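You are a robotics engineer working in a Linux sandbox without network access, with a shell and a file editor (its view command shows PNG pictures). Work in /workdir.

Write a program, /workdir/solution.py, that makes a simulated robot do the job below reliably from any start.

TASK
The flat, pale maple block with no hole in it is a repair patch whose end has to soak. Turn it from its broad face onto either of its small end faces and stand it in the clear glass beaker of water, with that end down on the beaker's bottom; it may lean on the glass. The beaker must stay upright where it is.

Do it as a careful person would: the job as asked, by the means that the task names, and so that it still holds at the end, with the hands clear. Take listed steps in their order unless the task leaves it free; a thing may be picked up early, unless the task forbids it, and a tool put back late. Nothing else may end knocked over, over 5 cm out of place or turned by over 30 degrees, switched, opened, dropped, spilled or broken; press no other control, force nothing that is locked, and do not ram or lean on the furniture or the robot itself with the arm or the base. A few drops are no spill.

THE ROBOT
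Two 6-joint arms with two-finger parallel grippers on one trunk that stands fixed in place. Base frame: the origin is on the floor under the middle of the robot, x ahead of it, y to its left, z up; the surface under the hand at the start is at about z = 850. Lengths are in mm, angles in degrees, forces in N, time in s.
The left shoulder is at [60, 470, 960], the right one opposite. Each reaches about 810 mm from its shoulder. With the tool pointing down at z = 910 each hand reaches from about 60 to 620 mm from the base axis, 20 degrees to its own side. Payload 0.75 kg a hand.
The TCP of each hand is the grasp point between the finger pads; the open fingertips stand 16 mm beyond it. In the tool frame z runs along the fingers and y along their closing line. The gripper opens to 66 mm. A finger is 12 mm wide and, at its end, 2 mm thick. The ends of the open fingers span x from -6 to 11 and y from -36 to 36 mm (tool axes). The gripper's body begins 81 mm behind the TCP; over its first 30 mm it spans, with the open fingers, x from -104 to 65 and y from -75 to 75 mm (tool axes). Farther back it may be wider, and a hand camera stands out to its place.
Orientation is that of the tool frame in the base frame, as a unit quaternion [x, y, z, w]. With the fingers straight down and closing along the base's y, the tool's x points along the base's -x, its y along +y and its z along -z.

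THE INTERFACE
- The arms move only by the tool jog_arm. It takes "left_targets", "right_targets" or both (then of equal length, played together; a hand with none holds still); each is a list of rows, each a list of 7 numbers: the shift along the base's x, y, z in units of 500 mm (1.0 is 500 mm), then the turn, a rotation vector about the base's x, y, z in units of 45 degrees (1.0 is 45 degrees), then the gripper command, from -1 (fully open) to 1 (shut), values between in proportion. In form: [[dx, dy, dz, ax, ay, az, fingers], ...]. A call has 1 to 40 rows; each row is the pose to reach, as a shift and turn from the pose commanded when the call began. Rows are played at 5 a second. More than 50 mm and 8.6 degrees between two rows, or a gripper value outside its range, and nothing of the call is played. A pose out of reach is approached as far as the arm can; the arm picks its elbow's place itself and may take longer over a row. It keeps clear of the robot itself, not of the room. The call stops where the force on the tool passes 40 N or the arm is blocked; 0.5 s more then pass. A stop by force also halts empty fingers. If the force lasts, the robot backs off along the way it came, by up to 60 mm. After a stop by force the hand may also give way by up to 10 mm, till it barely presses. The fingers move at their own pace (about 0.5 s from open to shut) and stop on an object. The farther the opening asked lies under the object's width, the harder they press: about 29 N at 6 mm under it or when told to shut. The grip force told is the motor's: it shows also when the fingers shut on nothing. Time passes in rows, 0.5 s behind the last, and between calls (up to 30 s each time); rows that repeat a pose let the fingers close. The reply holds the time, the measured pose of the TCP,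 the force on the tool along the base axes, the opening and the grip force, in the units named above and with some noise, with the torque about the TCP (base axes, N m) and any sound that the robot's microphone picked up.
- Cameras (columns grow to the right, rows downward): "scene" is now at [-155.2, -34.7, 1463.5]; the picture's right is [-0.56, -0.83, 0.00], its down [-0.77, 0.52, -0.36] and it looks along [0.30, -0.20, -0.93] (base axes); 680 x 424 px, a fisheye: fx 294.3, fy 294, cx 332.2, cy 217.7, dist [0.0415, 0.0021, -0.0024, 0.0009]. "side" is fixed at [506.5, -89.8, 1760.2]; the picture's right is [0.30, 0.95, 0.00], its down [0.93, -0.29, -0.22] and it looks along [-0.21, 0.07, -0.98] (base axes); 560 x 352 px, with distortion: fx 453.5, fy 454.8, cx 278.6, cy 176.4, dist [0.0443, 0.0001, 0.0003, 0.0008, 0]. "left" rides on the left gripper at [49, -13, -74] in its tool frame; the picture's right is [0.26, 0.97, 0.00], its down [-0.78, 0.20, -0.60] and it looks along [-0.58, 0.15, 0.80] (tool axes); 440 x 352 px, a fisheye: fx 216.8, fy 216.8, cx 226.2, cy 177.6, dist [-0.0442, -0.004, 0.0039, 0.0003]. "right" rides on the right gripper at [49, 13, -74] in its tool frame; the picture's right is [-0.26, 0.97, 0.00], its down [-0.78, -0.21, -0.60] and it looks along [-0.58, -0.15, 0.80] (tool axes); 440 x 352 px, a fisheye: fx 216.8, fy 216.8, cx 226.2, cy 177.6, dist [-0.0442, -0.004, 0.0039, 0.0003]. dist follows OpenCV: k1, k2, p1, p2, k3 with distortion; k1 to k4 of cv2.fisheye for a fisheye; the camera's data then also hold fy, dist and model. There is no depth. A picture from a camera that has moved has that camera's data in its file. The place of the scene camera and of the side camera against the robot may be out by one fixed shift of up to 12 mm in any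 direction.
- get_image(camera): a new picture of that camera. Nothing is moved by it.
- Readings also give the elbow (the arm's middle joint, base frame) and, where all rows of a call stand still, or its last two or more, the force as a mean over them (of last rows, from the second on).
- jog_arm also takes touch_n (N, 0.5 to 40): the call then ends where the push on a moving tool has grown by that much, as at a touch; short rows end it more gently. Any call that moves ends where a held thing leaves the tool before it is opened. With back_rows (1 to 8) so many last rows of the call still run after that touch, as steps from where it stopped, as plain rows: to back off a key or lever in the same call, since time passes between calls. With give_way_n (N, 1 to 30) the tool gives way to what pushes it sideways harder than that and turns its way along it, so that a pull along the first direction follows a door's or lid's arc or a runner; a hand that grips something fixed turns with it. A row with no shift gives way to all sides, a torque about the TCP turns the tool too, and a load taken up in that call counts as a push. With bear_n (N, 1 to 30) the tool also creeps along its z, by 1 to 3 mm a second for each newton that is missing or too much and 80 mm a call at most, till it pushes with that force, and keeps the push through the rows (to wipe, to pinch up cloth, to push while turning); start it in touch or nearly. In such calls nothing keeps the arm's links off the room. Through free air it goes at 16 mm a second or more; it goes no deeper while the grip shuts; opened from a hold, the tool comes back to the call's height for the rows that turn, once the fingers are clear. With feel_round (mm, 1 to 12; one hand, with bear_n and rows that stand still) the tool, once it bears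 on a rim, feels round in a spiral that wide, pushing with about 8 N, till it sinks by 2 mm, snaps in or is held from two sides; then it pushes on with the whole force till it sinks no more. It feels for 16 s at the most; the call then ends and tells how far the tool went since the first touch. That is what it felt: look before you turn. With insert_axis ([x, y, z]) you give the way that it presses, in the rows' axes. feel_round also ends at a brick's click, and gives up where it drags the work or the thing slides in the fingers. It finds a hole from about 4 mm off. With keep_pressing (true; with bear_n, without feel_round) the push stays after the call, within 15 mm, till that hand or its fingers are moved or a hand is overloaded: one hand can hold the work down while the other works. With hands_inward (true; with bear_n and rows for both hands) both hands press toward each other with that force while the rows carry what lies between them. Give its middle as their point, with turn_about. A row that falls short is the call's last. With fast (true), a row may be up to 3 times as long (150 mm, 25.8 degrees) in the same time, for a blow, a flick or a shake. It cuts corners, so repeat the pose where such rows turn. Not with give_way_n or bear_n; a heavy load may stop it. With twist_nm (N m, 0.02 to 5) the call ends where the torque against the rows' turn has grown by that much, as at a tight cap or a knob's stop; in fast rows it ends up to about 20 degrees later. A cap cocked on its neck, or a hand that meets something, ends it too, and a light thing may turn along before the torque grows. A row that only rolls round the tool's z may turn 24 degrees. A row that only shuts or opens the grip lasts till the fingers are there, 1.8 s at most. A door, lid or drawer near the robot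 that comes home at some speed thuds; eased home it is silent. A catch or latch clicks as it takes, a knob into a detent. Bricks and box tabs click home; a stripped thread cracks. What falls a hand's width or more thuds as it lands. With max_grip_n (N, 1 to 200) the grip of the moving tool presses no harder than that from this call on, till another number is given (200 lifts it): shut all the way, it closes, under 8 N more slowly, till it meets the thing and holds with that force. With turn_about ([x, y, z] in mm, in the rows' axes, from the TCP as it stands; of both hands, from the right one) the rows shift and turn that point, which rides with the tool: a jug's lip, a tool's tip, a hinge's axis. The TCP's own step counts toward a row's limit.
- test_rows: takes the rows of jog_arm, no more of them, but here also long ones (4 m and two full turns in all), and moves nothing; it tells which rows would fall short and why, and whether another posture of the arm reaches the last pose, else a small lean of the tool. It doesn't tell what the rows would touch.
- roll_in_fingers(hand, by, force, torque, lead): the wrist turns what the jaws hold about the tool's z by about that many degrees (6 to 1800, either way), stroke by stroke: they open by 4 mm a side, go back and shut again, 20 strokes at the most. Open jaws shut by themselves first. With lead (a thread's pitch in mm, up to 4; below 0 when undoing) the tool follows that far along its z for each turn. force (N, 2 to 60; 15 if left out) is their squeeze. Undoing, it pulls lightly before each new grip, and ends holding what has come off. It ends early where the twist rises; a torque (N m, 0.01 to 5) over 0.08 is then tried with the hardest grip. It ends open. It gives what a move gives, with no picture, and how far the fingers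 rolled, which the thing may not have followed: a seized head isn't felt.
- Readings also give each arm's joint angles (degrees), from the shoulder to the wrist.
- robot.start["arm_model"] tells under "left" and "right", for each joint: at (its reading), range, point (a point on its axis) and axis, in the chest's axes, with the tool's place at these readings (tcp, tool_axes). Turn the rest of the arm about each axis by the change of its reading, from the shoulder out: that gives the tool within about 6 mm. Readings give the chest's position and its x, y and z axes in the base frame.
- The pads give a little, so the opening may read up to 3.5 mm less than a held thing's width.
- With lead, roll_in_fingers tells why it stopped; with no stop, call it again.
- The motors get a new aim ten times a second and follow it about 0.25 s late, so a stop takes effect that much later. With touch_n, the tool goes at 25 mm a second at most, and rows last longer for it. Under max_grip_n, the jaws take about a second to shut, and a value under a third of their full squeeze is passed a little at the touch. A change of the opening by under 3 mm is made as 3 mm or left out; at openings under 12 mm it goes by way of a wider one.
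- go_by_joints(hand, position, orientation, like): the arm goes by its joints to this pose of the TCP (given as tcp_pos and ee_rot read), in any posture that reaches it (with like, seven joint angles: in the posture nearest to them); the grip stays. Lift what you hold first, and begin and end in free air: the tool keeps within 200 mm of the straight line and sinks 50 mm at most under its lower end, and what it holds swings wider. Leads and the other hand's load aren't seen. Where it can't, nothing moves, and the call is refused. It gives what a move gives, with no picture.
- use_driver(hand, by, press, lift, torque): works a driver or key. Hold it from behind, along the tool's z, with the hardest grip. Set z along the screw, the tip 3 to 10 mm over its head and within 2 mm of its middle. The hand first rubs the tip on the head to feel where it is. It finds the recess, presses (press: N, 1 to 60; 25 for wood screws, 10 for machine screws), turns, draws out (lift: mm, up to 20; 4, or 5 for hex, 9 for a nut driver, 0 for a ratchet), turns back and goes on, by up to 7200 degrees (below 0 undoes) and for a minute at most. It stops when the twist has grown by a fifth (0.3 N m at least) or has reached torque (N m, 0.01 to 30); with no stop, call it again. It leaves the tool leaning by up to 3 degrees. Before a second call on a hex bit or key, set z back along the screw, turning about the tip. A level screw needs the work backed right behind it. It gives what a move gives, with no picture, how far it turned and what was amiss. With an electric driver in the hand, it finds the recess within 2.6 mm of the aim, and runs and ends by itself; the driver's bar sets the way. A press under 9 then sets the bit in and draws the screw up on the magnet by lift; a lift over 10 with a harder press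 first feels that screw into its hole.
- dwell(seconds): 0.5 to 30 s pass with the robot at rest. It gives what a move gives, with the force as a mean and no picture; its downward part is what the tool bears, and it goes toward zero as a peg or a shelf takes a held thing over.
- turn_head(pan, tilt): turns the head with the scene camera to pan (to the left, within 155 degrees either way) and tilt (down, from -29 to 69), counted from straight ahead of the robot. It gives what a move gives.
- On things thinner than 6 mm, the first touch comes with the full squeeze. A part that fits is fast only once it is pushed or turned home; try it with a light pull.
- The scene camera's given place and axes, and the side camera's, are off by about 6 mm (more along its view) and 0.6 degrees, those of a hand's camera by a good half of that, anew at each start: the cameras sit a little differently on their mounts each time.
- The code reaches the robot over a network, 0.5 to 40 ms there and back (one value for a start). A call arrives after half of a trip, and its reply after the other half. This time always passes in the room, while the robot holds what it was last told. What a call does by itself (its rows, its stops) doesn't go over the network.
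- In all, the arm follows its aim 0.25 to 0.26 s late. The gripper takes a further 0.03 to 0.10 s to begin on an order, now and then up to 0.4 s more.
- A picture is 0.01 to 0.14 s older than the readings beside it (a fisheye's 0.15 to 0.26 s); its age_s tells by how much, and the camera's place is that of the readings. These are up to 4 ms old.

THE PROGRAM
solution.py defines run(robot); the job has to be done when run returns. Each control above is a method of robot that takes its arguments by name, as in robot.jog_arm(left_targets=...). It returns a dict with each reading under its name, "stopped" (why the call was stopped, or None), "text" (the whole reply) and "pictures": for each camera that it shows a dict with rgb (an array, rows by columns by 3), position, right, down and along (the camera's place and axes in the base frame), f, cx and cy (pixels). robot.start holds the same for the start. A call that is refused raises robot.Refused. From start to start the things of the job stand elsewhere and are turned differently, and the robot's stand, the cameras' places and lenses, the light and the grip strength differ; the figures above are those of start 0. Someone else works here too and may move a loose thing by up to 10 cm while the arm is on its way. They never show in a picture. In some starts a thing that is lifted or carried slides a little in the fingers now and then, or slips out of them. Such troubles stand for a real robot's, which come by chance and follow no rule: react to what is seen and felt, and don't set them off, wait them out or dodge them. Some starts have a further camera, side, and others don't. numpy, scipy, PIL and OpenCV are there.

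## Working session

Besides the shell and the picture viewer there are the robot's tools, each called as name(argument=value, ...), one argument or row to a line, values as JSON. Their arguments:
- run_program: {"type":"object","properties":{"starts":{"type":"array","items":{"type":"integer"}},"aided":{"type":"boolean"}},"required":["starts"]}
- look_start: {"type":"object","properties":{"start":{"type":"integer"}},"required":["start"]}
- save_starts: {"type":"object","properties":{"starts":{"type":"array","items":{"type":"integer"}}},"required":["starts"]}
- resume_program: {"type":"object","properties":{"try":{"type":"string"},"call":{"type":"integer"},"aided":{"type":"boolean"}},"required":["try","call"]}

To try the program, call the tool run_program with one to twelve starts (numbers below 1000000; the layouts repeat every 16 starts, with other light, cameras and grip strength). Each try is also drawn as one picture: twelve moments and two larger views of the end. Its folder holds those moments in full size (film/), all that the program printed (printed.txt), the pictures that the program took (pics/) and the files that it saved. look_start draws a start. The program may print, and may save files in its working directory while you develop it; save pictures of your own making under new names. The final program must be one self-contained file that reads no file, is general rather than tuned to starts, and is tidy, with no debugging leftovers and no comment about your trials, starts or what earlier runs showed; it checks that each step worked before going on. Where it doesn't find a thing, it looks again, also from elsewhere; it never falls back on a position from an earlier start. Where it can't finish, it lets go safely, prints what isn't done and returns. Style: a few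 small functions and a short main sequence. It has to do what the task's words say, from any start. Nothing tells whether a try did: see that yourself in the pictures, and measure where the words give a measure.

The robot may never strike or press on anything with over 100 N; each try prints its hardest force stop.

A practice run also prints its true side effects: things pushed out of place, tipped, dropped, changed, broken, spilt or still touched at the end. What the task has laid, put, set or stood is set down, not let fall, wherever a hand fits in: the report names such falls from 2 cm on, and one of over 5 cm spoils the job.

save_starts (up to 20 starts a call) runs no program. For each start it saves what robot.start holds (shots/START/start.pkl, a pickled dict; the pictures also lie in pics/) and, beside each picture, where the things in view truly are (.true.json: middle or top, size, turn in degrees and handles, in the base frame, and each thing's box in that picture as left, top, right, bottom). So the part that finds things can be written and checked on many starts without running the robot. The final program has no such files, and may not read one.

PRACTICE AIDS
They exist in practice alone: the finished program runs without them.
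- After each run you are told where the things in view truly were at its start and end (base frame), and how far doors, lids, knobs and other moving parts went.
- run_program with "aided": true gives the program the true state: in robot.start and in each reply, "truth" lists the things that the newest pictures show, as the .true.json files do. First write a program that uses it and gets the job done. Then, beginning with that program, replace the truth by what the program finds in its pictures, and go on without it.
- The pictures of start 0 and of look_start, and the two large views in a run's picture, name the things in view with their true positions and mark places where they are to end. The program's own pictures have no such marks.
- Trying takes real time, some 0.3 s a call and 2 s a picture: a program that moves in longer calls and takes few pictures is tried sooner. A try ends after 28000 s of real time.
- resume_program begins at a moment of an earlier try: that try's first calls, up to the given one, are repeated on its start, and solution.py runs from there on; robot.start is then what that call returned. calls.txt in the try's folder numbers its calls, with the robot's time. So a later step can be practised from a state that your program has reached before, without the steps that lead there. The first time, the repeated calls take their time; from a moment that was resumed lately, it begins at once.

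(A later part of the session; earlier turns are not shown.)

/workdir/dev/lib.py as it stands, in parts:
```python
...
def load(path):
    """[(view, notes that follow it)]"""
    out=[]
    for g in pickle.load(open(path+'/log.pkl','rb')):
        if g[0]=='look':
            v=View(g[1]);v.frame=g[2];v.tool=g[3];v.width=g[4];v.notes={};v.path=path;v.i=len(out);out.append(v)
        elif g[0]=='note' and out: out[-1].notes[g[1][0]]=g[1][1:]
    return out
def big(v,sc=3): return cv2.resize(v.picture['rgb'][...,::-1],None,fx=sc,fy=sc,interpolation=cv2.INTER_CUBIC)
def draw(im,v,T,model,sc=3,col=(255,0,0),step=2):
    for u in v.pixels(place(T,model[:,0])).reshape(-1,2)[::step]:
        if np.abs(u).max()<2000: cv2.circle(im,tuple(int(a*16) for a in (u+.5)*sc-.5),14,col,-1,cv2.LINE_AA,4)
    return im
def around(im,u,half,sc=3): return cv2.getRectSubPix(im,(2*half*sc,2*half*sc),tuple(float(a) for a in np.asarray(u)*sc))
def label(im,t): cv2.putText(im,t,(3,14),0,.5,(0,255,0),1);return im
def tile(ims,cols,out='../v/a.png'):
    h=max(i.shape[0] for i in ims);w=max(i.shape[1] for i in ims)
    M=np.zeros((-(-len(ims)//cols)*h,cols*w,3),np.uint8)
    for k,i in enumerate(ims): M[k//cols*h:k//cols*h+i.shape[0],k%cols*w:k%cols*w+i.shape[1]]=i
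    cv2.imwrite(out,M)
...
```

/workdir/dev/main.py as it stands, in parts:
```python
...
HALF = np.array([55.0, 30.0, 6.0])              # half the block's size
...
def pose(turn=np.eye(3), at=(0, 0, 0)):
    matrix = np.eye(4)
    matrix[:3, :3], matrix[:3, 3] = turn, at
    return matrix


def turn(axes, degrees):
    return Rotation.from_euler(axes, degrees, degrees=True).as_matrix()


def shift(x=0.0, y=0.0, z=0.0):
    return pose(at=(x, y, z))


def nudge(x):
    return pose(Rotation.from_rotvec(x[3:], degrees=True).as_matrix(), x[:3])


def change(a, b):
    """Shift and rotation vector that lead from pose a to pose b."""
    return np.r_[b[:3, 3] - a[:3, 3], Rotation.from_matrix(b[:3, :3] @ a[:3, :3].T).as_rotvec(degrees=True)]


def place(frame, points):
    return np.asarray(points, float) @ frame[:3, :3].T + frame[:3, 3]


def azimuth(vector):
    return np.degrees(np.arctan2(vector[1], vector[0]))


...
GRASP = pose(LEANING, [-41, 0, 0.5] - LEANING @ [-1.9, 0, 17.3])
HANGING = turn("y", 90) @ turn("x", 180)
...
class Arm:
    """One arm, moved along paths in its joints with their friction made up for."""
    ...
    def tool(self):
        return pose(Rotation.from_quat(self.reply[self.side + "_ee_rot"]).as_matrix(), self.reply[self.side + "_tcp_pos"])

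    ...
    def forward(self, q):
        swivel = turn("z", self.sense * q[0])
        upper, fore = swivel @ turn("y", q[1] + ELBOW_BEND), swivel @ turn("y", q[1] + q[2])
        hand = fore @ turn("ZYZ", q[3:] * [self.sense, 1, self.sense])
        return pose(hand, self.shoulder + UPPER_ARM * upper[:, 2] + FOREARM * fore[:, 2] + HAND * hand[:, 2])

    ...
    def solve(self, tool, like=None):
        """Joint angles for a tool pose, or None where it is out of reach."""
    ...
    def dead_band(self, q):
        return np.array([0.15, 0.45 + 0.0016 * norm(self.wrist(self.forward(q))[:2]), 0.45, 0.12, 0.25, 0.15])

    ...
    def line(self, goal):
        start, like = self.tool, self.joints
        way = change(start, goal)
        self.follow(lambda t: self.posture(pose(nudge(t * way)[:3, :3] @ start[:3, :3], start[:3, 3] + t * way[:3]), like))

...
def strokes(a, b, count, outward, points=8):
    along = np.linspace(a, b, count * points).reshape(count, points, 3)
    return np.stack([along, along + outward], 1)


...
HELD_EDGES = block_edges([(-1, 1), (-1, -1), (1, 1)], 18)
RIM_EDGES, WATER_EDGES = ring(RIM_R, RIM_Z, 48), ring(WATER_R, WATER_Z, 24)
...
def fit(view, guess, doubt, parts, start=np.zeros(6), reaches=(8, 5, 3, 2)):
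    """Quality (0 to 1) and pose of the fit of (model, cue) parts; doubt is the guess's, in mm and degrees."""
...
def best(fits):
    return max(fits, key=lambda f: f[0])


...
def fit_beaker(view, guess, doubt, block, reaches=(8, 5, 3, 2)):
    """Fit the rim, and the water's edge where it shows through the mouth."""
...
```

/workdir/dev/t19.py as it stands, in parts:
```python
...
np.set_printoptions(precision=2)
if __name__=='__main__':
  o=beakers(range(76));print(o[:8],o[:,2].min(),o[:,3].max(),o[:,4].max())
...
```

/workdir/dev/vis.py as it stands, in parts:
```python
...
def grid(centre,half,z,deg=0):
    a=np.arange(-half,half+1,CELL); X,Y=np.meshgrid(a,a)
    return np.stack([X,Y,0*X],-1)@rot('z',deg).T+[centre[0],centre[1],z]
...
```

```bash
cd /workdir/runs; for d in 015_*; do echo $d steps $(grep -c '^step' $d/notes.txt) pick $(grep -c '^pick' $d/notes.txt) in $(grep -c '^step 82' $d/notes.txt) minheld $(grep '^held' $d/notes.txt | awk '{print $2}' | sort | head -1) minrim $(grep '^insert' $d/notes.txt | awk '{print $2}' | sort | head -1) last $(grep insert $d/notes.txt | tail -1|cut -c8-60); done; grep -v "look" 015_start17/notes.txt | grep -A1 -B1 "^held" | grep -v "^--" | cut -c1-130 | awk '/^step/{s=$2;next} /^held/{h=$0;next} {print s,$0,h}' | cut -c1-190
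```

```text
015_start14 steps 6 pick 4 in 1 minheld 0.68 minrim 0.56 last 0.60 [-5.8 -4.1 5.7] [-0.3 -1. ] [-0.2 0.4] [379.6
015_start15 steps 7 pick 4 in 1 minheld 0.74 minrim 0.54 last 0.55 [ 4.9 2.8 14.4] [6.2 4.3] [-4.2 -1.1] [381.4 13
015_start16 steps 10 pick 6 in 2 minheld 0.65 minrim 0.48 last 0.50 [ 6.3 6.6 12.7] [7.5 6.7] [-1.1 -0.4] [525.7 -1
015_start17 steps 17 pick 8 in 4 minheld 0.69 minrim 0.41 last 0.41 [-12.8 -0.9 9. ] [-1.2 -1.5] [ 2.9 -1.8] [386
015_start18 steps 7 pick 5 in 1 minheld 0.61 minrim 0.49 last 0.50 [-16. -0.6 8.7] [-3.9 0.3] [ 1.9 -2.8] [428
015_start19 steps 17 pick 5 in 1 minheld 0.69 minrim 0.61 last 0.64 [-13.9 1.1 7.7] [-3.1 1.7] [-1.1 -0.3] [447
015_start20 steps 6 pick 5 in 1 minheld 0.69 minrim 0.47 last 0.47 [-2. -4.5 5.8] [-0.8 -1.7] [ 0.5 -0.1] [303.1
015_start21 steps 9 pick 8 in 1 minheld 0.68 minrim 0.56 last 0.56 [-1.1 0.9 3.3] [0.8 0.7] [-2.2 -1.7] [451.7 10
015_start22 steps 6 pick 5 in 1 minheld 0.71 minrim 0.57 last 0.57 [-8.1 -4.8 5.8] [-4. -2.1] [6.6 2.2] [334.7 -
015_start23 steps 6 pick 4 in 1 minheld 0.66 minrim 0.46 last 0.46 [ 0.5 -0.1 2.9] [-0. 0.1] [-0.5 -0. ] [319.5
015_start24 steps 21 pick 4 in 5 minheld 0.63 minrim 0.44 last 0.44 [-12.5 0.6 3.8] [-0.1 0.1] [-3.7 -0.7] [418
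015_start28 steps 6 pick 6 in 1 minheld 0.64 minrim 0.61 last 0.69 [-6.7 -3.4 6.9] [-2.2 -1. ] [ 0.5 -2. ] [492.4
 pick 0 0.75 [-2.4 -0.5 -1.  -0.   0.2  0. ] 
 heading 31.38 -45.00 held 0.82 [1.5 0.4 2.  0.  0.3 0.3]
 peek 0.93 0.61 [371.8  71.4 844.9   3.2   3.1  16.5] held 0.83 [-0.7  1.2  3.3  0.3  1.3  0.7]
119.00 insert 0.54 [  1.9  -2.9 116.2] [-1.3  0.8] [ 2.8 -2.3] [375.8  72.2 938.9] [3.7, 11.9, 0.8] held 0.95 [ 1.1  0.5  1.9 -0.1  0.8  0. ]
101.00 insert 0.58 [-1.7 -1.1 99. ] [-0.4 -0.5] [ 2.8 -2.8] [377.4  71.1 939.8] [-0.9, -2.7, -3.5] held 0.86 [1.3 0.4 1.8 0.  0.7 0.2]
82.00 insert 0.58 [-2.7 -1.6 93.7] [-0.2 -0.7] [ 3.3 -2.1] [378.1  69.8 939.7] [0.1, -0.1, 1.3] held 0.87 [ 0.5  0.9  4.4 -0.2 -1.6  0.3]
109.00 insert 0.58 [ -2.1   2.  110.7] [-0.8  2. ] [ 3.1 -1.8] [376.9  71.3 937.2] [-1.2, -10.7, -5.3] held 0.91 [ 0.7  0.8  4.2 -0.3 -1.6  0.2]
101.00 insert 0.53 [ -1.9  -0.1 101.5] [-0.6 -0.6] [ 2.7 -2.4] [377.9  71.1 938.8] [-3.0, -10.8, -4.5] held 0.82 [ 0.2  1.2  4.7 -0.1 -1.5  0.5]
82.00 insert 0.52 [-1.7  1.  93.2] [-2.4  3.9] [ 2.4 -1.5] [375.2  75.1 939.3] [0.1, 1.2, 1.9] held 0.88 [-0.3 -0.3  7.2 -0.1 -4.9 -1.1]
109.00 insert 0.49 [ -3.7   2.7 105.1] [-0.5 -1.9] [ 2.8 -2.6] [377.9  70.2 939.7] [1.3, 1.4, -1.6] held 0.84 [-1.   0.2  7.8 -0.1 -4.8 -1. ]
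101.00 insert 0.61 [-1.4  2.3 99.4] [-0.4  0.7] [ 2.4 -2.2] [379.6  70.3 937.6] [2.7, 12.0, -0.9] held 0.90 [-0.6 -0.1  7.4 -0.5 -4.8 -1.4]
101.00 insert 0.58 [ -0.   -1.8 101.6] [-1.1 -0.1] [ 1.6 -2.2] [378.9  70.6 938.4] [1.5, 10.0, 1.1] held 0.83 [-0.6  0.   7.5 -0.4 -4.8 -1.2]
101.00 insert 0.60 [ -0.7  -1.  100.2] [ 0.4 -0.1] [ 1.9 -2.4] [379.8  70.6 939.4] [-2.2, -7.4, -6.1] held 0.85 [-0.7  0.   7.5 -0.5 -4.8 -1.3]
82.00 insert 0.62 [-0.7  1.4 95.4] [1.3 1.6] [ 2.2 -1.8] [380.7  71.2 938.5] [-2.7, -5.7, 0.6] held 0.84 [-0.4 -0.1  7.5 -0.4 -5.1 -1.3]
109.00 insert 0.57 [  1.1  -0.6 104.2] [-0.  -1.1] [ 2.8 -2. ] [378.8  70.7 938. ] [-0.3, -1.5, -1.3] held 0.82 [-0.8  0.1  7.8 -0.3 -5.  -1.2]
101.00 insert 0.56 [-0.5  0.7 97.3] [-0.8 -0.3] [ 2.5 -2.5] [379.1  70.1 938. ] [0.8, -2.6, -4.2] held 0.82 [-0.7  0.   7.7 -0.4 -5.  -1.3]
82.00 insert 0.61 [-1.5  0.2 80.7] [-0.  -0.5] [ 2.5 -2.4] [380.6  69.2 938.5] [-2.2, -7.3, -4.0] held 0.82 [-0.8  0.   7.7 -0.3 -5.  -1.2]
55 insert 0.60 [-1.7 -0.3 52.6] [-0.1 -0.4] [ 2.7 -2.7] [383.   68.4 940. ] [-2.5, -8.7, -3.3] held 0.89 [-0.  -0.4  7.2  0.  -5.3 -0.9]
25 insert 0.62 [-2.  -1.6 22.2] [-0.4 -1. ] [ 2.8 -2.9] [384.7  67.6 939.8] [0.3, -5.6, -3.1] held 0.81 [ 0.2 -0.6  7.1  0.7 -5.5 -0.4]
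5.00 insert 0.55 [-12.3  -0.2  17.2] [-1.9 -0. ] [ 3.  -2.6] [385.9  68.7 939.6] [-2.8, -7.1, -0.4] held 0.69 [-6.3 -1.4 16.2  0.4 -8.3 -0.5]
5.00 insert 0.42 [-13.   -1.1   8.9] [-1.6 -1.4] [ 3.1 -2.2] [386.6  70.1 940.8] [1.8, 3.3, -4.3] held 0.73 [-6.7 -0.5 15.9  1.7 -8.1  1.6]
5.00 insert 0.43 [-12.8  -1.1   8.6] [-1.2 -1.5] [ 3. -2.] [386.6  70.3 940.5] [-0.1, 2.6, -5.1] held 0.71 [-7.2 -0.  15.   2.  -7.7  2.1]
5.00 insert 0.41 [-12.8  -0.9   9. ] [-1.2 -1.5] [ 2.9 -1.8] [386.3  70.5 940.5] [0.8, 1.9, -4.4] held 0.69 [-8.9 -0.1 15.5  2.1 -7.7  2.3]
```

```bash
cd /workdir/dev; cat > t28.py <<'E'
exec(open('lib.py').read())
np.set_printoptions(precision=2,suppress=True,linewidth=200)
F={}
for p in sorted(glob.glob('../runs/015_*')):
    F[p]=[g for g in pickle.load(open(p+'/log.pkl','rb')) if g[0]=='follow' and g[1]=='right']
pickle.dump(F,open('fol.pkl','wb'))
for g in F['../runs/015_start17'][8:26]:
    _,_,start,strain,target,ways,end,band,hold,force,tq=g
    print('d',target-start,'e',end-target,'s',strain[:3],int(hold))
E
python3 t28.py
```

```text
d [ 0.25  0.06  0.36  0.33 -0.49 -0.13] e [-0.18 -0.05  0.44  0.01 -0.41 -0.28] s [0. 0. 0.] 0
d [ 0.   -2.53 -1.69 -2.05  3.7   2.89] e [-0.08  0.34 -0.31  0.25 -0.02 -0.42] s [0.15 0.05 0.  ] 1
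d [  0.    -7.7  -13.61  -6.08  19.37  10.79] e [-0.05  0.72 -1.12 -0.32  0.61  0.73] s [0.08 0.   0.  ] 1
d [ 22.37   1.07  -8.47 -56.03  -2.54 -12.47] e [-0.45  0.14 -0.47  1.88 -0.16 -2.91] s [0.05 0.   0.  ] 1
d [ 22.81  20.94  -8.   -57.9   -2.38  -9.56] e [-0.38 -0.42  1.01  0.7  -2.09 -0.46] s [0. 0. 0.] 1
d [ -5.56  -1.73  -5.74  26.81  -4.46 -18.17] e [ 0.29  0.51 -0.6  -0.25  0.93  0.42] s [0. 0. 0.] 1
d [ 1.01  0.82  2.34 -3.7  -0.5   4.  ] e [-0.22 -0.55  0.98 -0.01 -0.5   0.25] s [0. 0. 0.] 1
d [ 0.06  0.9   2.05 -2.46 -1.25  4.17] e [ 0.11 -0.82  0.24 -1.47  0.16 -0.81] s [0. 0. 0.] 1
d [-0.17 -0.02 -2.82  1.67  1.38 -2.2 ] e [ 0.07 -0.12 -0.15  1.06  0.03  0.89] s [-0.11  0.82  0.  ] 1
d [ 0.3   1.02  0.66 -2.09  0.04  0.59] e [ 0.04 -0.1  -0.23  0.39  0.25 -0.21] s [0.   0.12 0.  ] 1
d [-0.06  0.65  3.11 -3.25 -1.83  5.13] e [-0.02 -0.64 -0.23 -0.91  0.05  1.13] s [0. 0. 0.] 1
d [ 1.07  0.83 -3.04 -1.21  3.   -4.36] e [-0.01  0.04  0.18  0.76  0.15 -0.88] s [0.02 0.64 0.  ] 1
d [-0.69 -0.92  2.79 -1.9  -1.72  4.15] e [ 0.08  0.46 -0.2  -0.07 -0.04  0.02] s [0. 0. 0.] 1
d [ 0.06  0.26 -0.49 -0.24  0.85 -0.53] e [-0.05 -0.25 -0.02  0.48  0.05 -0.56] s [0. 0. 0.] 1
d [ 0.39  0.13  0.62 -1.77  0.22  1.79] e [-0.07 -0.16  0.29 -0.11  0.    0.24] s [0.05 0.25 0.  ] 1
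d [-0.07  1.32  1.06 -1.17 -0.72  2.64] e [ 0.07 -1.21  0.35 -0.8  -0.04  0.74] s [0.   0.16 0.  ] 1
d [-0.29  0.08 -3.7   3.96  0.92 -6.78] e [-0.08  0.4   0.01  0.47 -0.26 -0.46] s [-0.07  0.    0.  ] 1
d [ 0.01 -0.35  1.25 -0.66 -0.46  2.14] e [ 0.02  0.32 -0.06  0.24  0.09 -0.02] s [0. 0. 0.] 1
```

```bash
cd /workdir/dev; cat > t29.py <<'E'
import pickle,numpy as np,matplotlib;matplotlib.use('Agg');import matplotlib.pyplot as plt
F=pickle.load(open('fol.pkl','rb'))
P=['17','19','24','16']
fig,ax=plt.subplots(4,4,figsize=(16,10))
for r,s in enumerate(P):
    G=F['../runs/015_start'+s];cmd=np.zeros(6);rows=[]
    for k,g in enumerate(G):
        _,_,start,strain,target,ways,end,band,hold,force,tq=g
        if k==0: cmd=start+strain
        cmd=cmd+target-start-strain
        rows.append((cmd+ways*band-end,ways,(end-start)*ways>0.05,hold,np.abs(target-start).max()))
    for c,j in enumerate((0,1,2,4)):
        for k,(lead,w,moved,hold,size) in enumerate(rows):
            ax[r,c].plot(k,lead[j],('^' if w[j]>0 else 'v'),color=('r' if w[j]>0 else 'b'),mfc=None if moved[j] else 'w',ms=9 if size>8 else 5)
        ax[r,c].set_title(f'{s} j{j+1}');ax[r,c].grid()
plt.tight_layout();plt.savefig('../v/a.png',dpi=90)
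E
python3 t29.py
```

```text
Traceback (most recent call last):
  File "/workdir/dev/t29.py", line 1, in <module>
    import pickle,numpy as np,matplotlib;matplotlib.use('Agg');import matplotlib.pyplot as plt
    ^^^^^^^^^^^^^^^^^^^^^^^^^^^^^^^^^^^^
ModuleNotFoundError: No module named 'matplotlib'
```

View /workdir/v/a.png

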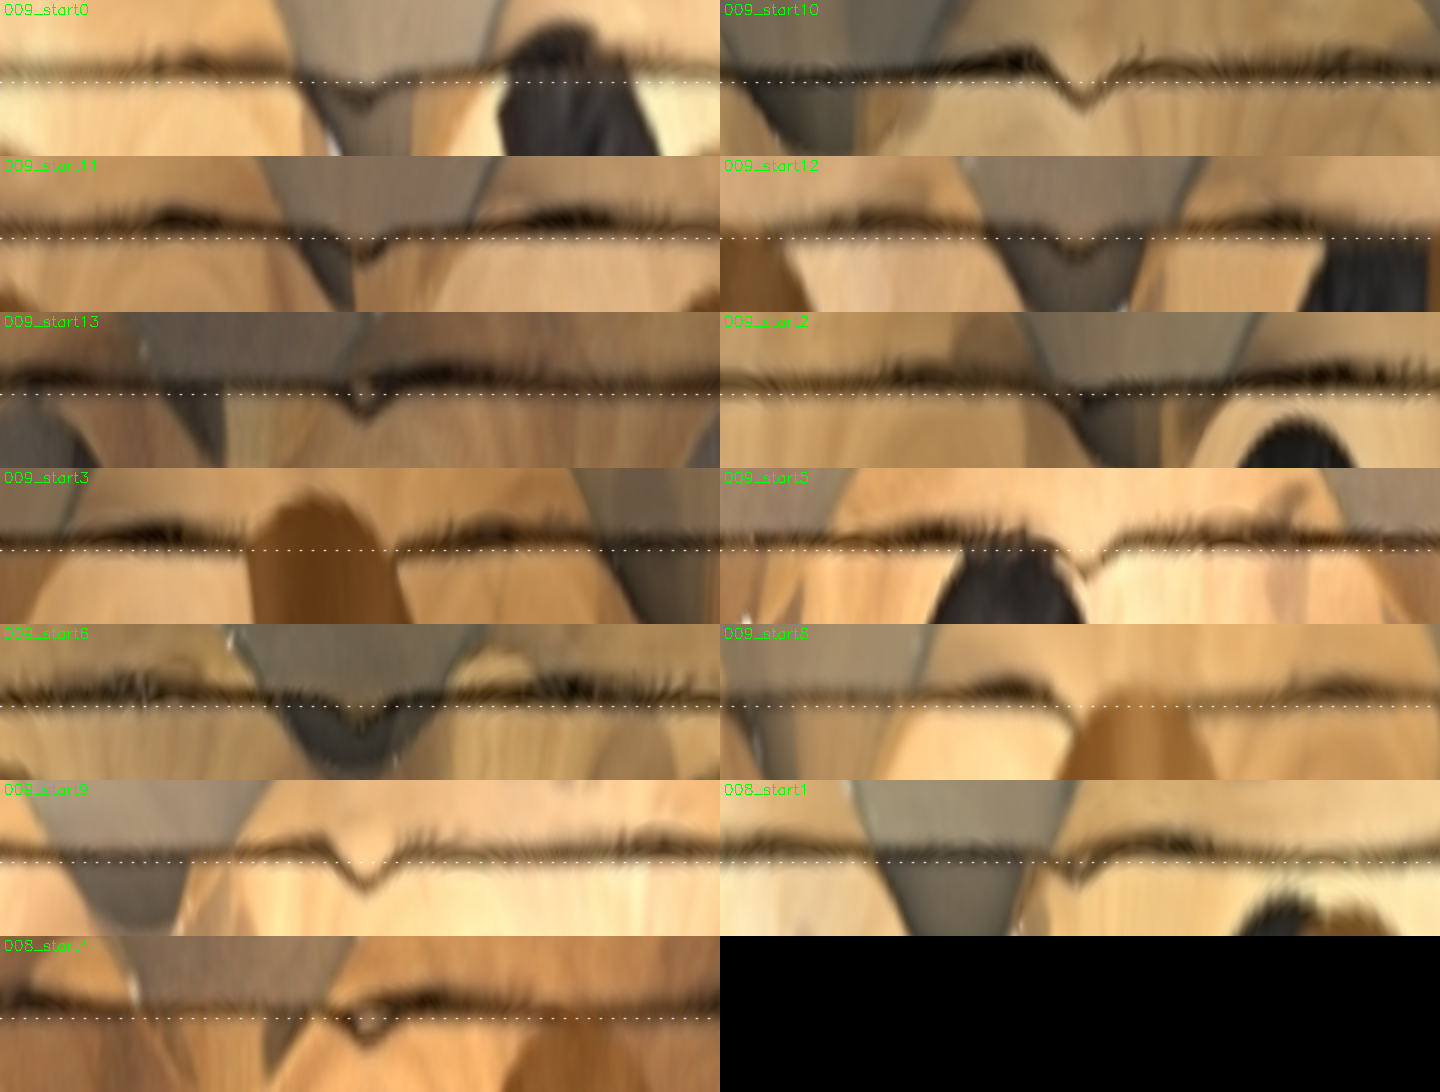

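```bash
cd /workdir/dev; cat > t29.py <<'E'
exec(open('lib.py').read())
F=pickle.load(open('fol.pkl','rb'))
class R: start={}
A=Arm(R,'right')
def apply(c,T): return pose(Rotation.from_rotvec(c[3:],degrees=True).as_matrix()@T[:3,:3],T[:3,3]+c[:3])
def rows_of(G):
    rows=[]
    for k,g in enumerate(G):
        _,_,start,strain,target,ways,end,band,hold,force,tq=g
        if k==0: C=A.forward(start+strain)
        base=A.forward(start+strain)
        peak=A.solve(apply(change(base,A.forward(target+ways*A.dead_band(target))),C),target)
        C=apply(change(base,A.forward(target)),C)
        if peak is None: peak=end*np.nan
        rows.append((peak-end,ways,(end-start)*ways>0.05,hold,np.abs(target-start).max()))
    return rows
if __name__=='__main__':
  ims=[]
  for s in ['17','19','24','16']:
    rows=rows_of(F['../runs/015_start'+s])
    for j,rg in ((0,.6),(1,3),(2,3),(3,3),(4,1.5)):
        im=np.full((230,300,3),255,np.uint8);Y=lambda y:int(115-y/rg*110)
        for y in np.linspace(-rg,rg,7): cv2.line(im,(0,Y(y)),(299,Y(y)),(200,200,200));cv2.putText(im,f'{y:.1f}',(0,Y(y)),0,.3,(0,0,0))
        for k,(lead,w,moved,hold,size) in enumerate(rows):
            if np.isfinite(lead[j]): cv2.circle(im,(20+int(k*275/len(rows)),Y(lead[j])),4 if size>8 else 2+(not moved[j]),(0,0,255) if w[j]>0 else (255,0,0),-1 if moved[j] else 1)
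        cv2.putText(im,f'{s} j{j+1}',(30,14),0,.5,(0,0,0));ims.append(im)
  tile(ims,5)
E
python3 t29.py
```

```text
(no output)
```

View /workdir/v/a.png

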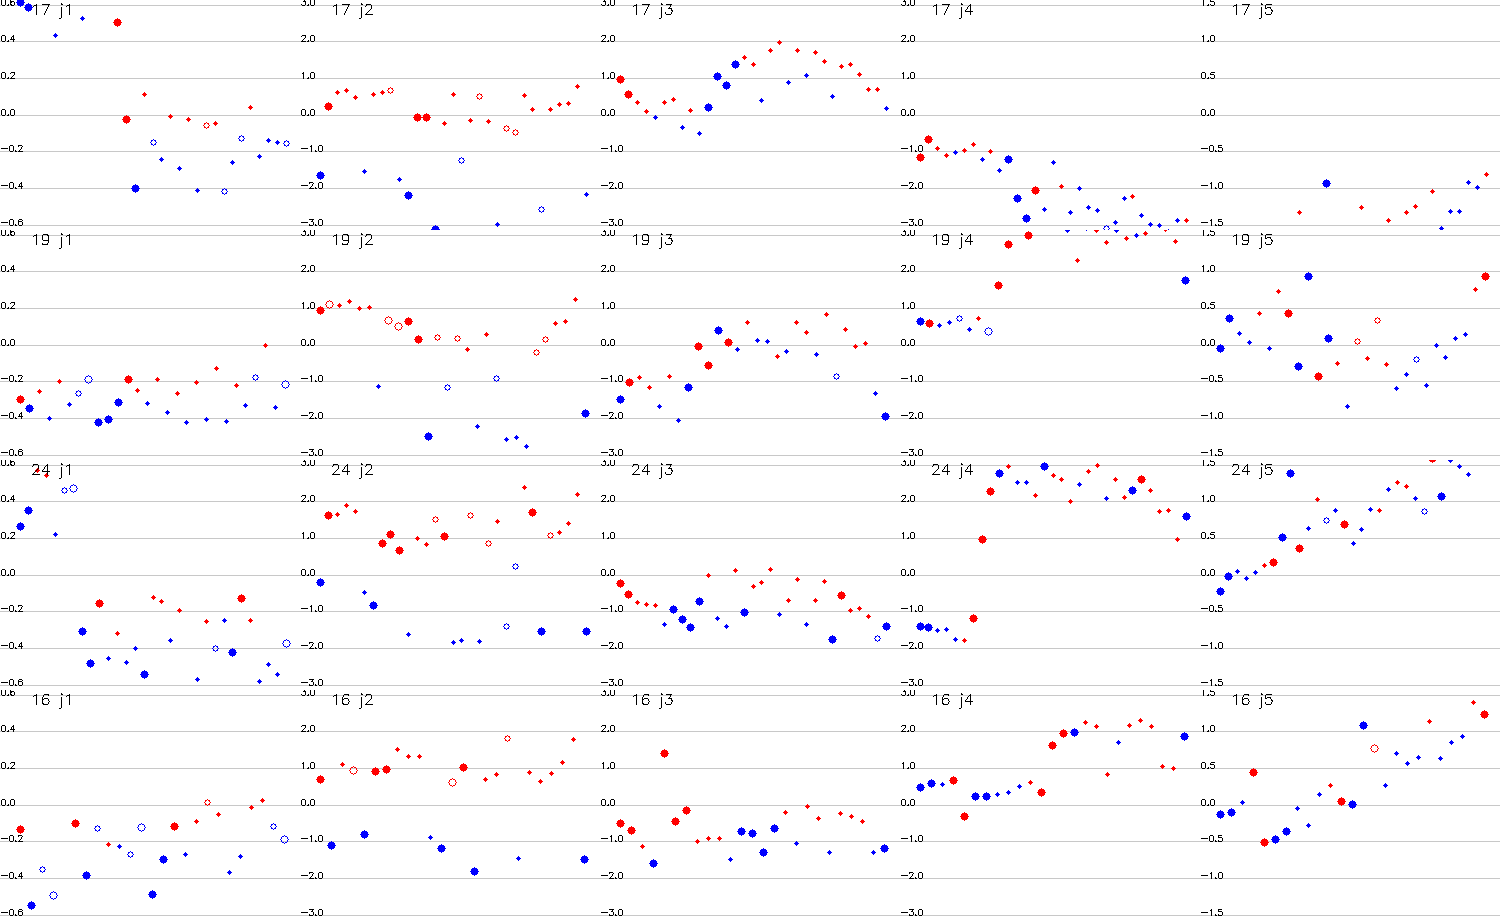

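```bash
cd /workdir/dev; cat > t30.py <<'E'
import pickle,numpy as np
np.set_printoptions(precision=2,suppress=True,linewidth=200)
F=pickle.load(open('fol.pkl','rb'))
for j in range(6):
  for hold in (0,1):
    cat={}
    for p,G in F.items():
        for a,b in zip(G,G[1:-2]):
            _,_,start,strain,target,ways,end,band,h,force,tq=b
            if h!=hold or np.abs(target-start).max()>8 or ways[j]==0: continue
            if hold and force[2]>0: continue
            prev_moved=(a[6]-a[2])[j]*a[5][j]>.1
            k=('rev' if a[5][j]!=ways[j] else 'same') if prev_moved else 'stuck'
            d=abs((target-start)[j])
            cat.setdefault((k,'big' if d>.5 else 'small'),[]).append((end-target)[j]*ways[j])
    print('j',j+1,'hold',hold,{k[0]+'/'+k[1]:(len(v),round(float(np.mean(v)),2),round(float(np.std(v)),2)) for k,v in sorted(cat.items())})
for p,G in F.items(): print(p,G[-4][6].round(0),open(p+'/notes.txt').read().split('heading')[-1].split('\n')[0])
E
python3 t30.py
```

```text
j 1 hold 0 {'rev/big': (4, 0.05, 0.14), 'rev/small': (29, 0.07, 0.11), 'same/small': (9, 0.04, 0.1), 'stuck/small': (3, 0.05, 0.06)}
j 1 hold 1 {'rev/big': (4, -0.02, 0.19), 'rev/small': (23, 0.04, 0.1), 'same/small': (10, 0.01, 0.09), 'stuck/big': (3, -0.08, 0.09), 'stuck/small': (15, -0.03, 0.08)}
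j 2 hold 0 {'rev/big': (3, -0.0, 0.06), 'rev/small': (2, 0.16, 0.03), 'same/big': (33, -0.11, 0.18), 'same/small': (9, 0.03, 0.1), 'stuck/big': (2, -0.53, 0.09), 'stuck/small': (1, -0.04, 0.0)}
j 2 hold 1 {'rev/big': (18, -0.28, 0.19), 'rev/small': (6, -0.23, 0.08), 'same/big': (23, -0.18, 0.18), 'same/small': (5, 0.01, 0.24), 'stuck/big': (17, -0.5, 0.56), 'stuck/small': (2, -0.44, 0.28)}
j 3 hold 0 {'rev/big': (6, 0.36, 0.19), 'rev/small': (4, 0.38, 0.26), 'same/big': (26, 0.22, 0.35), 'same/small': (8, -0.01, 0.24), 'stuck/big': (4, 0.31, 0.47), 'stuck/small': (4, -0.3, 0.05)}
j 3 hold 1 {'rev/big': (34, 0.17, 0.45), 'rev/small': (1, -0.26, 0.0), 'same/big': (36, 0.38, 0.42), 'same/small': (2, -0.1, 0.08), 'stuck/big': (2, 0.51, 0.01)}
j 4 hold 0 {'rev/big': (6, 0.05, 0.29), 'rev/small': (11, 0.12, 0.13), 'same/big': (18, -0.0, 0.18), 'same/small': (11, 0.07, 0.13), 'stuck/big': (2, 0.0, 0.12), 'stuck/small': (3, -0.08, 0.08)}
j 4 hold 1 {'rev/big': (30, 0.16, 0.42), 'rev/small': (1, -0.19, 0.0), 'same/big': (38, 0.12, 0.38), 'same/small': (2, 0.1, 0.08), 'stuck/big': (2, -0.03, 0.14), 'stuck/small': (2, 0.02, 0.02)}
j 5 hold 0 {'rev/big': (4, 0.06, 0.12), 'rev/small': (6, 0.23, 0.14), 'same/big': (37, 0.05, 0.25), 'same/small': (4, -0.01, 0.15), 'stuck/small': (1, -0.11, 0.0)}
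j 5 hold 1 {'rev/big': (24, 0.11, 0.32), 'rev/small': (5, 0.19, 0.2), 'same/big': (29, 0.06, 0.25), 'same/small': (8, 0.06, 0.3), 'stuck/big': (4, -0.04, 0.26), 'stuck/small': (1, 0.09, 0.0)}
j 6 hold 0 {'rev/big': (5, 0.24, 0.19), 'rev/small': (6, 0.29, 0.2), 'same/big': (29, -0.02, 0.2), 'same/small': (9, -0.01, 0.24), 'stuck/small': (3, 0.09, 0.16)}
j 6 hold 1 {'rev/big': (34, 0.04, 0.44), 'rev/small': (1, -0.16, 0.0), 'same/big': (36, 0.22, 0.46), 'same/small': (2, -0.11, 0.05), 'stuck/big': (2, 0.14, 0.35)}
../runs/015_start14 [43. 34. 72. 69. 57. 87.]  32.44 45.00
../runs/015_start15 [ 75.  38.  67. -78.  46. -89.]  31.20 -35.00
../runs/015_start16 [31. 32. 80. 83. 43. 78.]  32.08 35.00
../runs/015_start17 [ 75.  34.  78. -82.  55. -74.]  31.38 -45.00
../runs/015_start18 [43. 38. 67. 78. 49. 88.]  32.50 35.00
../runs/015_start19 [ 50.  48.  47.  61.  36. 111.]  21.08 25.00
../runs/015_start20 [47. 31. 78. 75. 64. 78.]  32.03 50.00
../runs/015_start21 [ 46.  39.  63.  63.  39. 103.]  32.04 30.00
../runs/015_start22 [38. 25. 88. 74. 68. 79.]  31.96 50.00
../runs/015_start23 [44. 24. 88. 69. 61. 79.]  31.40 50.00
../runs/015_start24 [49. 40. 67. 83. 38. 81.]  26.75 30.00
../runs/015_start28 [ 47.  45.  49.  48.  33. 125.]  20.38 20.00
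```

```bash
cd /workdir/dev; cat > t31.py <<'E'
exec(open('lib.py').read())
ims=[]
for p in sorted(glob.glob('../runs/015_*')):
    V=load(p);held=None;K=None
    for k,v in enumerate(V):
        if 'insert' in v.notes:
            if v.notes['insert'][1][2]>75: held=inv(GRASP)@nudge(v.notes['held'][1])
            n=v.notes['insert'];z=np.r_[n[3]/57.3,1];z/=norm(z)
            K=pose(Rotation.from_rotvec(np.cross([0,0,1],z)).as_matrix(),n[4]-94*z)
            K=K@pose(turn('z',azimuth(v.tool[:3,2])))
    out=[]
    for v in V[-3:]:
        B=v.tool@held if v is V[-3] else B
        q,K=fit_beaker(v,K,[4,4,4,.7,.7,.1],B)
        e0=place(inv(K)@B,[55,0,0])
        q2,B2=fit(v,B,[3,1.5,3,1,3,1],[(HELD_EDGES,any_edge)],reaches=(6,3,2))
        out.append(f'{q:.2f} {e0} {q2:.2f} {place(inv(K)@B2,[55,0,0])}')
        if p[-2:] in('16','17','22'):
            im=big(v,2);draw(im,v,B2,HELD_EDGES,2);draw(im,v,K,RIM_EDGES,2,(0,0,255));draw(im,v,K,WATER_EDGES,2,(0,255,0));ims.append(around(im,[215,190],130,2))
    print(p[-2:],' | '.join(out))
tile(ims,3)
E
python3 t31.py
```

```text
14 0.57 [-2.7 -0.5  2.8] 0.69 [-0.4  0.   3.2] | 0.68 [-2.3 -1.2  2.5] 0.70 [0.2 0.1 3.3] | 0.70 [-1.8  0.1  2.9] 0.75 [0.2 0.2 2.9]
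15 0.43 [-2.8 -0.4  1.1] 0.69 [-3.5 -2.3  3.4] | 0.51 [-4.2 -0.   0.3] 0.77 [-2.9 -0.6  3.1] | 0.73 [-4.3  1.9  3.4] 0.64 [-9.4  0.8  7.8]
16 0.45 [-3.   0.1  1.9] 0.63 [-6.4 -1.5  4.3] | 0.51 [-3.4 -0.4  2.2] 0.66 [-6.5 -2.4  4.6] | 0.61 [-3.7 -0.7  3.9] 0.68 [-6.2 -0.9  4.4]
17 0.41 [0.1 2.4 1.7] 0.62 [-1.3  2.2  5.4] | 0.43 [-0.2  1.3  3.1] 0.49 [0.8 2.  5. ] | 0.35 [ 0.2 -1.8  2.9] 0.62 [-1.4 -0.1  8.1]
18 0.43 [-3.3 -0.8  0.2] 0.69 [-3.   0.6  3.5] | 0.49 [-3.2 -0.6  0.2] 0.71 [-3.1  0.9  3.6] | 0.67 [-4.9 -2.6  0.8] 0.77 [-9.5 -3.4  7.5]
19 0.53 [-4.3 -1.7  1.4] 0.73 [-1.4 -1.4  2.4] | 0.62 [-5.3 -2.2  2.1] 0.74 [-2.1 -0.8  3. ] | 0.72 [-5.2 -3.2  5.9] 0.84 [-7.  -4.2  6.1]
20 0.43 [1.3 0.3 1.7] 0.69 [ 0.4 -0.5  2.2] | 0.42 [0.6 0.7 2.4] 0.70 [-0.5  0.3  3.2] | 0.59 [-0.7 -1.2  4.2] 0.83 [-0.4 -1.   4. ]
21 0.57 [-4.  -0.   2.8] 0.75 [-1.2  0.6  3.4] | 0.61 [-4.3  0.2  2.9] 0.76 [-1.2  0.6  3.5] | 0.58 [-4.2  1.7  4.5] 0.44 [-7.9  4.   5.2]
22 0.56 [ 0.6 -3.4  1.9] 0.71 [-0.6 -0.6  3.4] | 0.59 [ 0.9 -3.5  1.9] 0.66 [-0.1 -3.6  3.3] | 0.58 [ 1.5 -7.2  2.5] 0.72 [ 6.3 -7.3  1.6]
23 0.53 [-3.  -1.1  2.3] 0.84 [-0.9 -0.1  3.5] | 0.55 [-3.7 -0.8  2.6] 0.69 [-4.4 -2.   3.7] | 0.63 [-2.4  0.7  4.2] 0.86 [-3.2 -1.6  4.5]
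24 0.55 [-3.6  1.1  3.8] 0.67 [-2.2  1.2  4.6] | 0.69 [-3.4  0.5  3.9] 0.69 [-1.9  0.7  4.5] | 0.64 [-2.9  2.3  6.6] 0.71 [-4.8  0.5  4.3]
28 0.60 [-1.3  0.1  9.9] 0.52 [-2.4  0.9 12.6] | 0.68 [-1.3  0.2  9.7] 0.75 [-1.3  1.3  4. ] | 0.69 [-0.  -0.6 12.3] 0.67 [ 0.9 -0.6 12.9]
```

View /workdir/v/a.png

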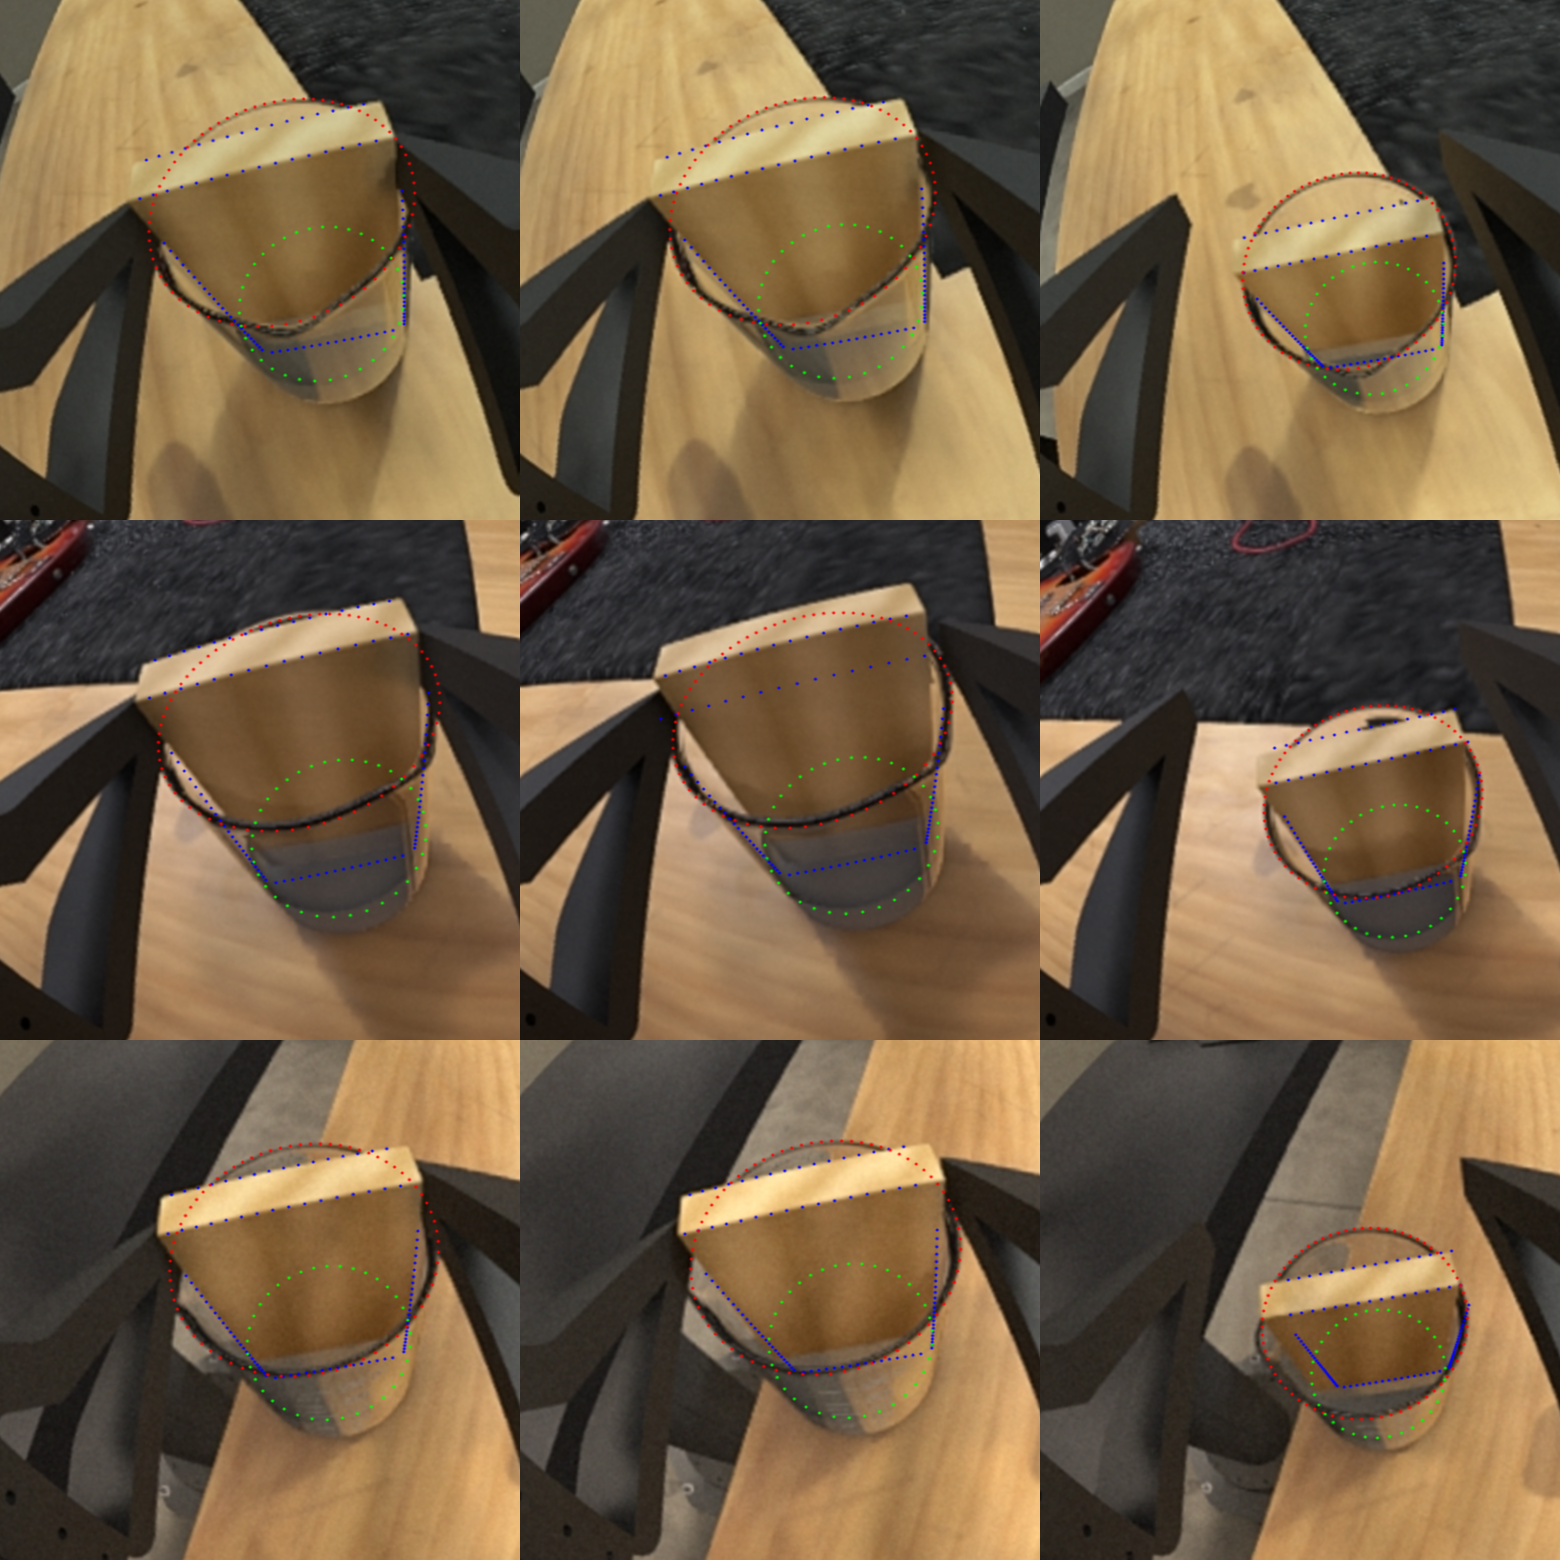

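```bash
cd /workdir/dev; cat > t32.py <<'E'
exec(open('lib.py').read())
L,W,T=HALF
TOP=np.concatenate([strokes([-L,3-W,z*T],[-L,W-3,z*T],4,[-1,0,z]) for z in(-1,1)]+[strokes([-L,y*W,1-T],[-L,y*W,T-1],2,[0,y,0]) for y in(-1,1)]+[strokes([2-L,y*W,T],[18-L,y*W,T],2,[0,y,0]) for y in(-1,1)])
def fit_standing(view,beaker,block,model=TOP):
    top=place(inv(beaker)@block,[-L,0,0])
    guess=beaker@pose(turn('z',azimuth(-(inv(beaker)@block)[:3,2]))@HANGING,[0,0,top[2]])@shift(L)
    return best(fit(view,guess,[6,2,4,2,2,2],[(model,any_edge)],np.array([x,0,z,0,0,0.]),(12,6,3,2)) for x in(-4,0,4) for z in(-4,0,4))
ims=[]
for p in sorted(glob.glob('../runs/015_*')):
    V=load(p);held=None;K=None
    for k,v in enumerate(V):
        if 'insert' in v.notes:
            if v.notes['insert'][1][2]>75: held=inv(GRASP)@nudge(v.notes['held'][1])
            n=v.notes['insert'];z=np.r_[n[3]/57.3,1];z/=norm(z)
            K=pose(Rotation.from_rotvec(np.cross([0,0,1],z)).as_matrix(),n[4]-94*z)
            K=K@pose(turn('z',azimuth(v.tool[:3,2])))
    out=[]
    for v in V[-3:]:
        B=v.tool@held if v is V[-3] else B
        q,K=fit_beaker(v,K,[4,4,4,.7,.7,.1],B)
        q2,B2=fit_standing(v,K,B)
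        out.append(f'{q:.2f} {q2:.2f} {place(inv(K)@B2,[-55,0,0])-[0,0,110]}')
        if p[-2:] in('28','17','22'):
            im=big(v,2);draw(im,v,B2,TOP,2);draw(im,v,K,RIM_EDGES,2,(0,0,255));ims.append(around(im,[215,160],100,2))
    print(p[-2:],' | '.join(out))
tile(ims,3)
E
python3 t32.py; grep -n "HANGING" main.py
```

```text
14 0.57 0.84 [-3.3 -0.3  3.7] | 0.68 0.88 [-3.8 -0.2  4.1] | 0.70 0.89 [-3.4 -0.5  3.9]
15 0.43 0.83 [-0.6  0.2  4.1] | 0.51 0.75 [-2.6  0.9  7. ] | 0.73 0.71 [-0.1  0.7  4.2]
16 0.45 0.85 [-2.6 -0.4  3.8] | 0.51 0.85 [-2.5 -0.5  4.2] | 0.61 0.84 [-2.6 -0.4  5.2]
17 0.41 0.87 [-4.2  0.5  4.1] | 0.43 0.93 [ 0.7 -0.1  5.3] | 0.35 0.80 [ 2.4 -0.1  3.5]
18 0.43 0.88 [-3.8 -0.4  4.2] | 0.49 0.93 [-4.4 -1.   4.9] | 0.67 0.84 [-3.3 -0.2  4.4]
19 0.53 0.86 [-2.7 -0.   2.8] | 0.62 0.84 [-2.6  0.   3.6] | 0.72 0.84 [-3.6 -0.6  6.2]
20 0.43 0.96 [1.4 0.1 2.7] | 0.42 0.86 [ 0.8 -0.8  3.4] | 0.59 0.88 [ 0.6 -0.2  5.1]
21 0.57 0.77 [-3.2 -0.8  4. ] | 0.61 0.79 [-0.1 -0.7  5.4] | 0.58 0.79 [ 3.1 -0.2  3.9]
22 0.56 0.94 [ 1.1 -0.2  3.8] | 0.59 0.95 [ 0.6 -0.1  4. ] | 0.58 0.93 [ 1.2 -0.6  3.8]
23 0.53 0.97 [ 0.2 -0.1  3.9] | 0.55 0.91 [ 0.4 -0.3  4.3] | 0.63 0.92 [ 0.9 -0.4  4.5]
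24 0.55 0.85 [-1.1  0.1  4.9] | 0.69 0.81 [-1.4 -0.1  5.1] | 0.64 0.86 [-0.6 -0.3  5.1]
28 0.60 0.79 [-0.3 -0.3  3.8] | 0.68 0.77 [-0.2 -1.9  5.4] | 0.69 0.81 [ 1.2 -0.3  4.2]
64:HANGING = turn("y", 90) @ turn("x", 180)
546:    return frame @ pose(turn("y", -swung) @ HANGING, [0, 0, height + 2 * HALF[0]]) @ shift(HALF[0]) @ inv(arm.held)
```

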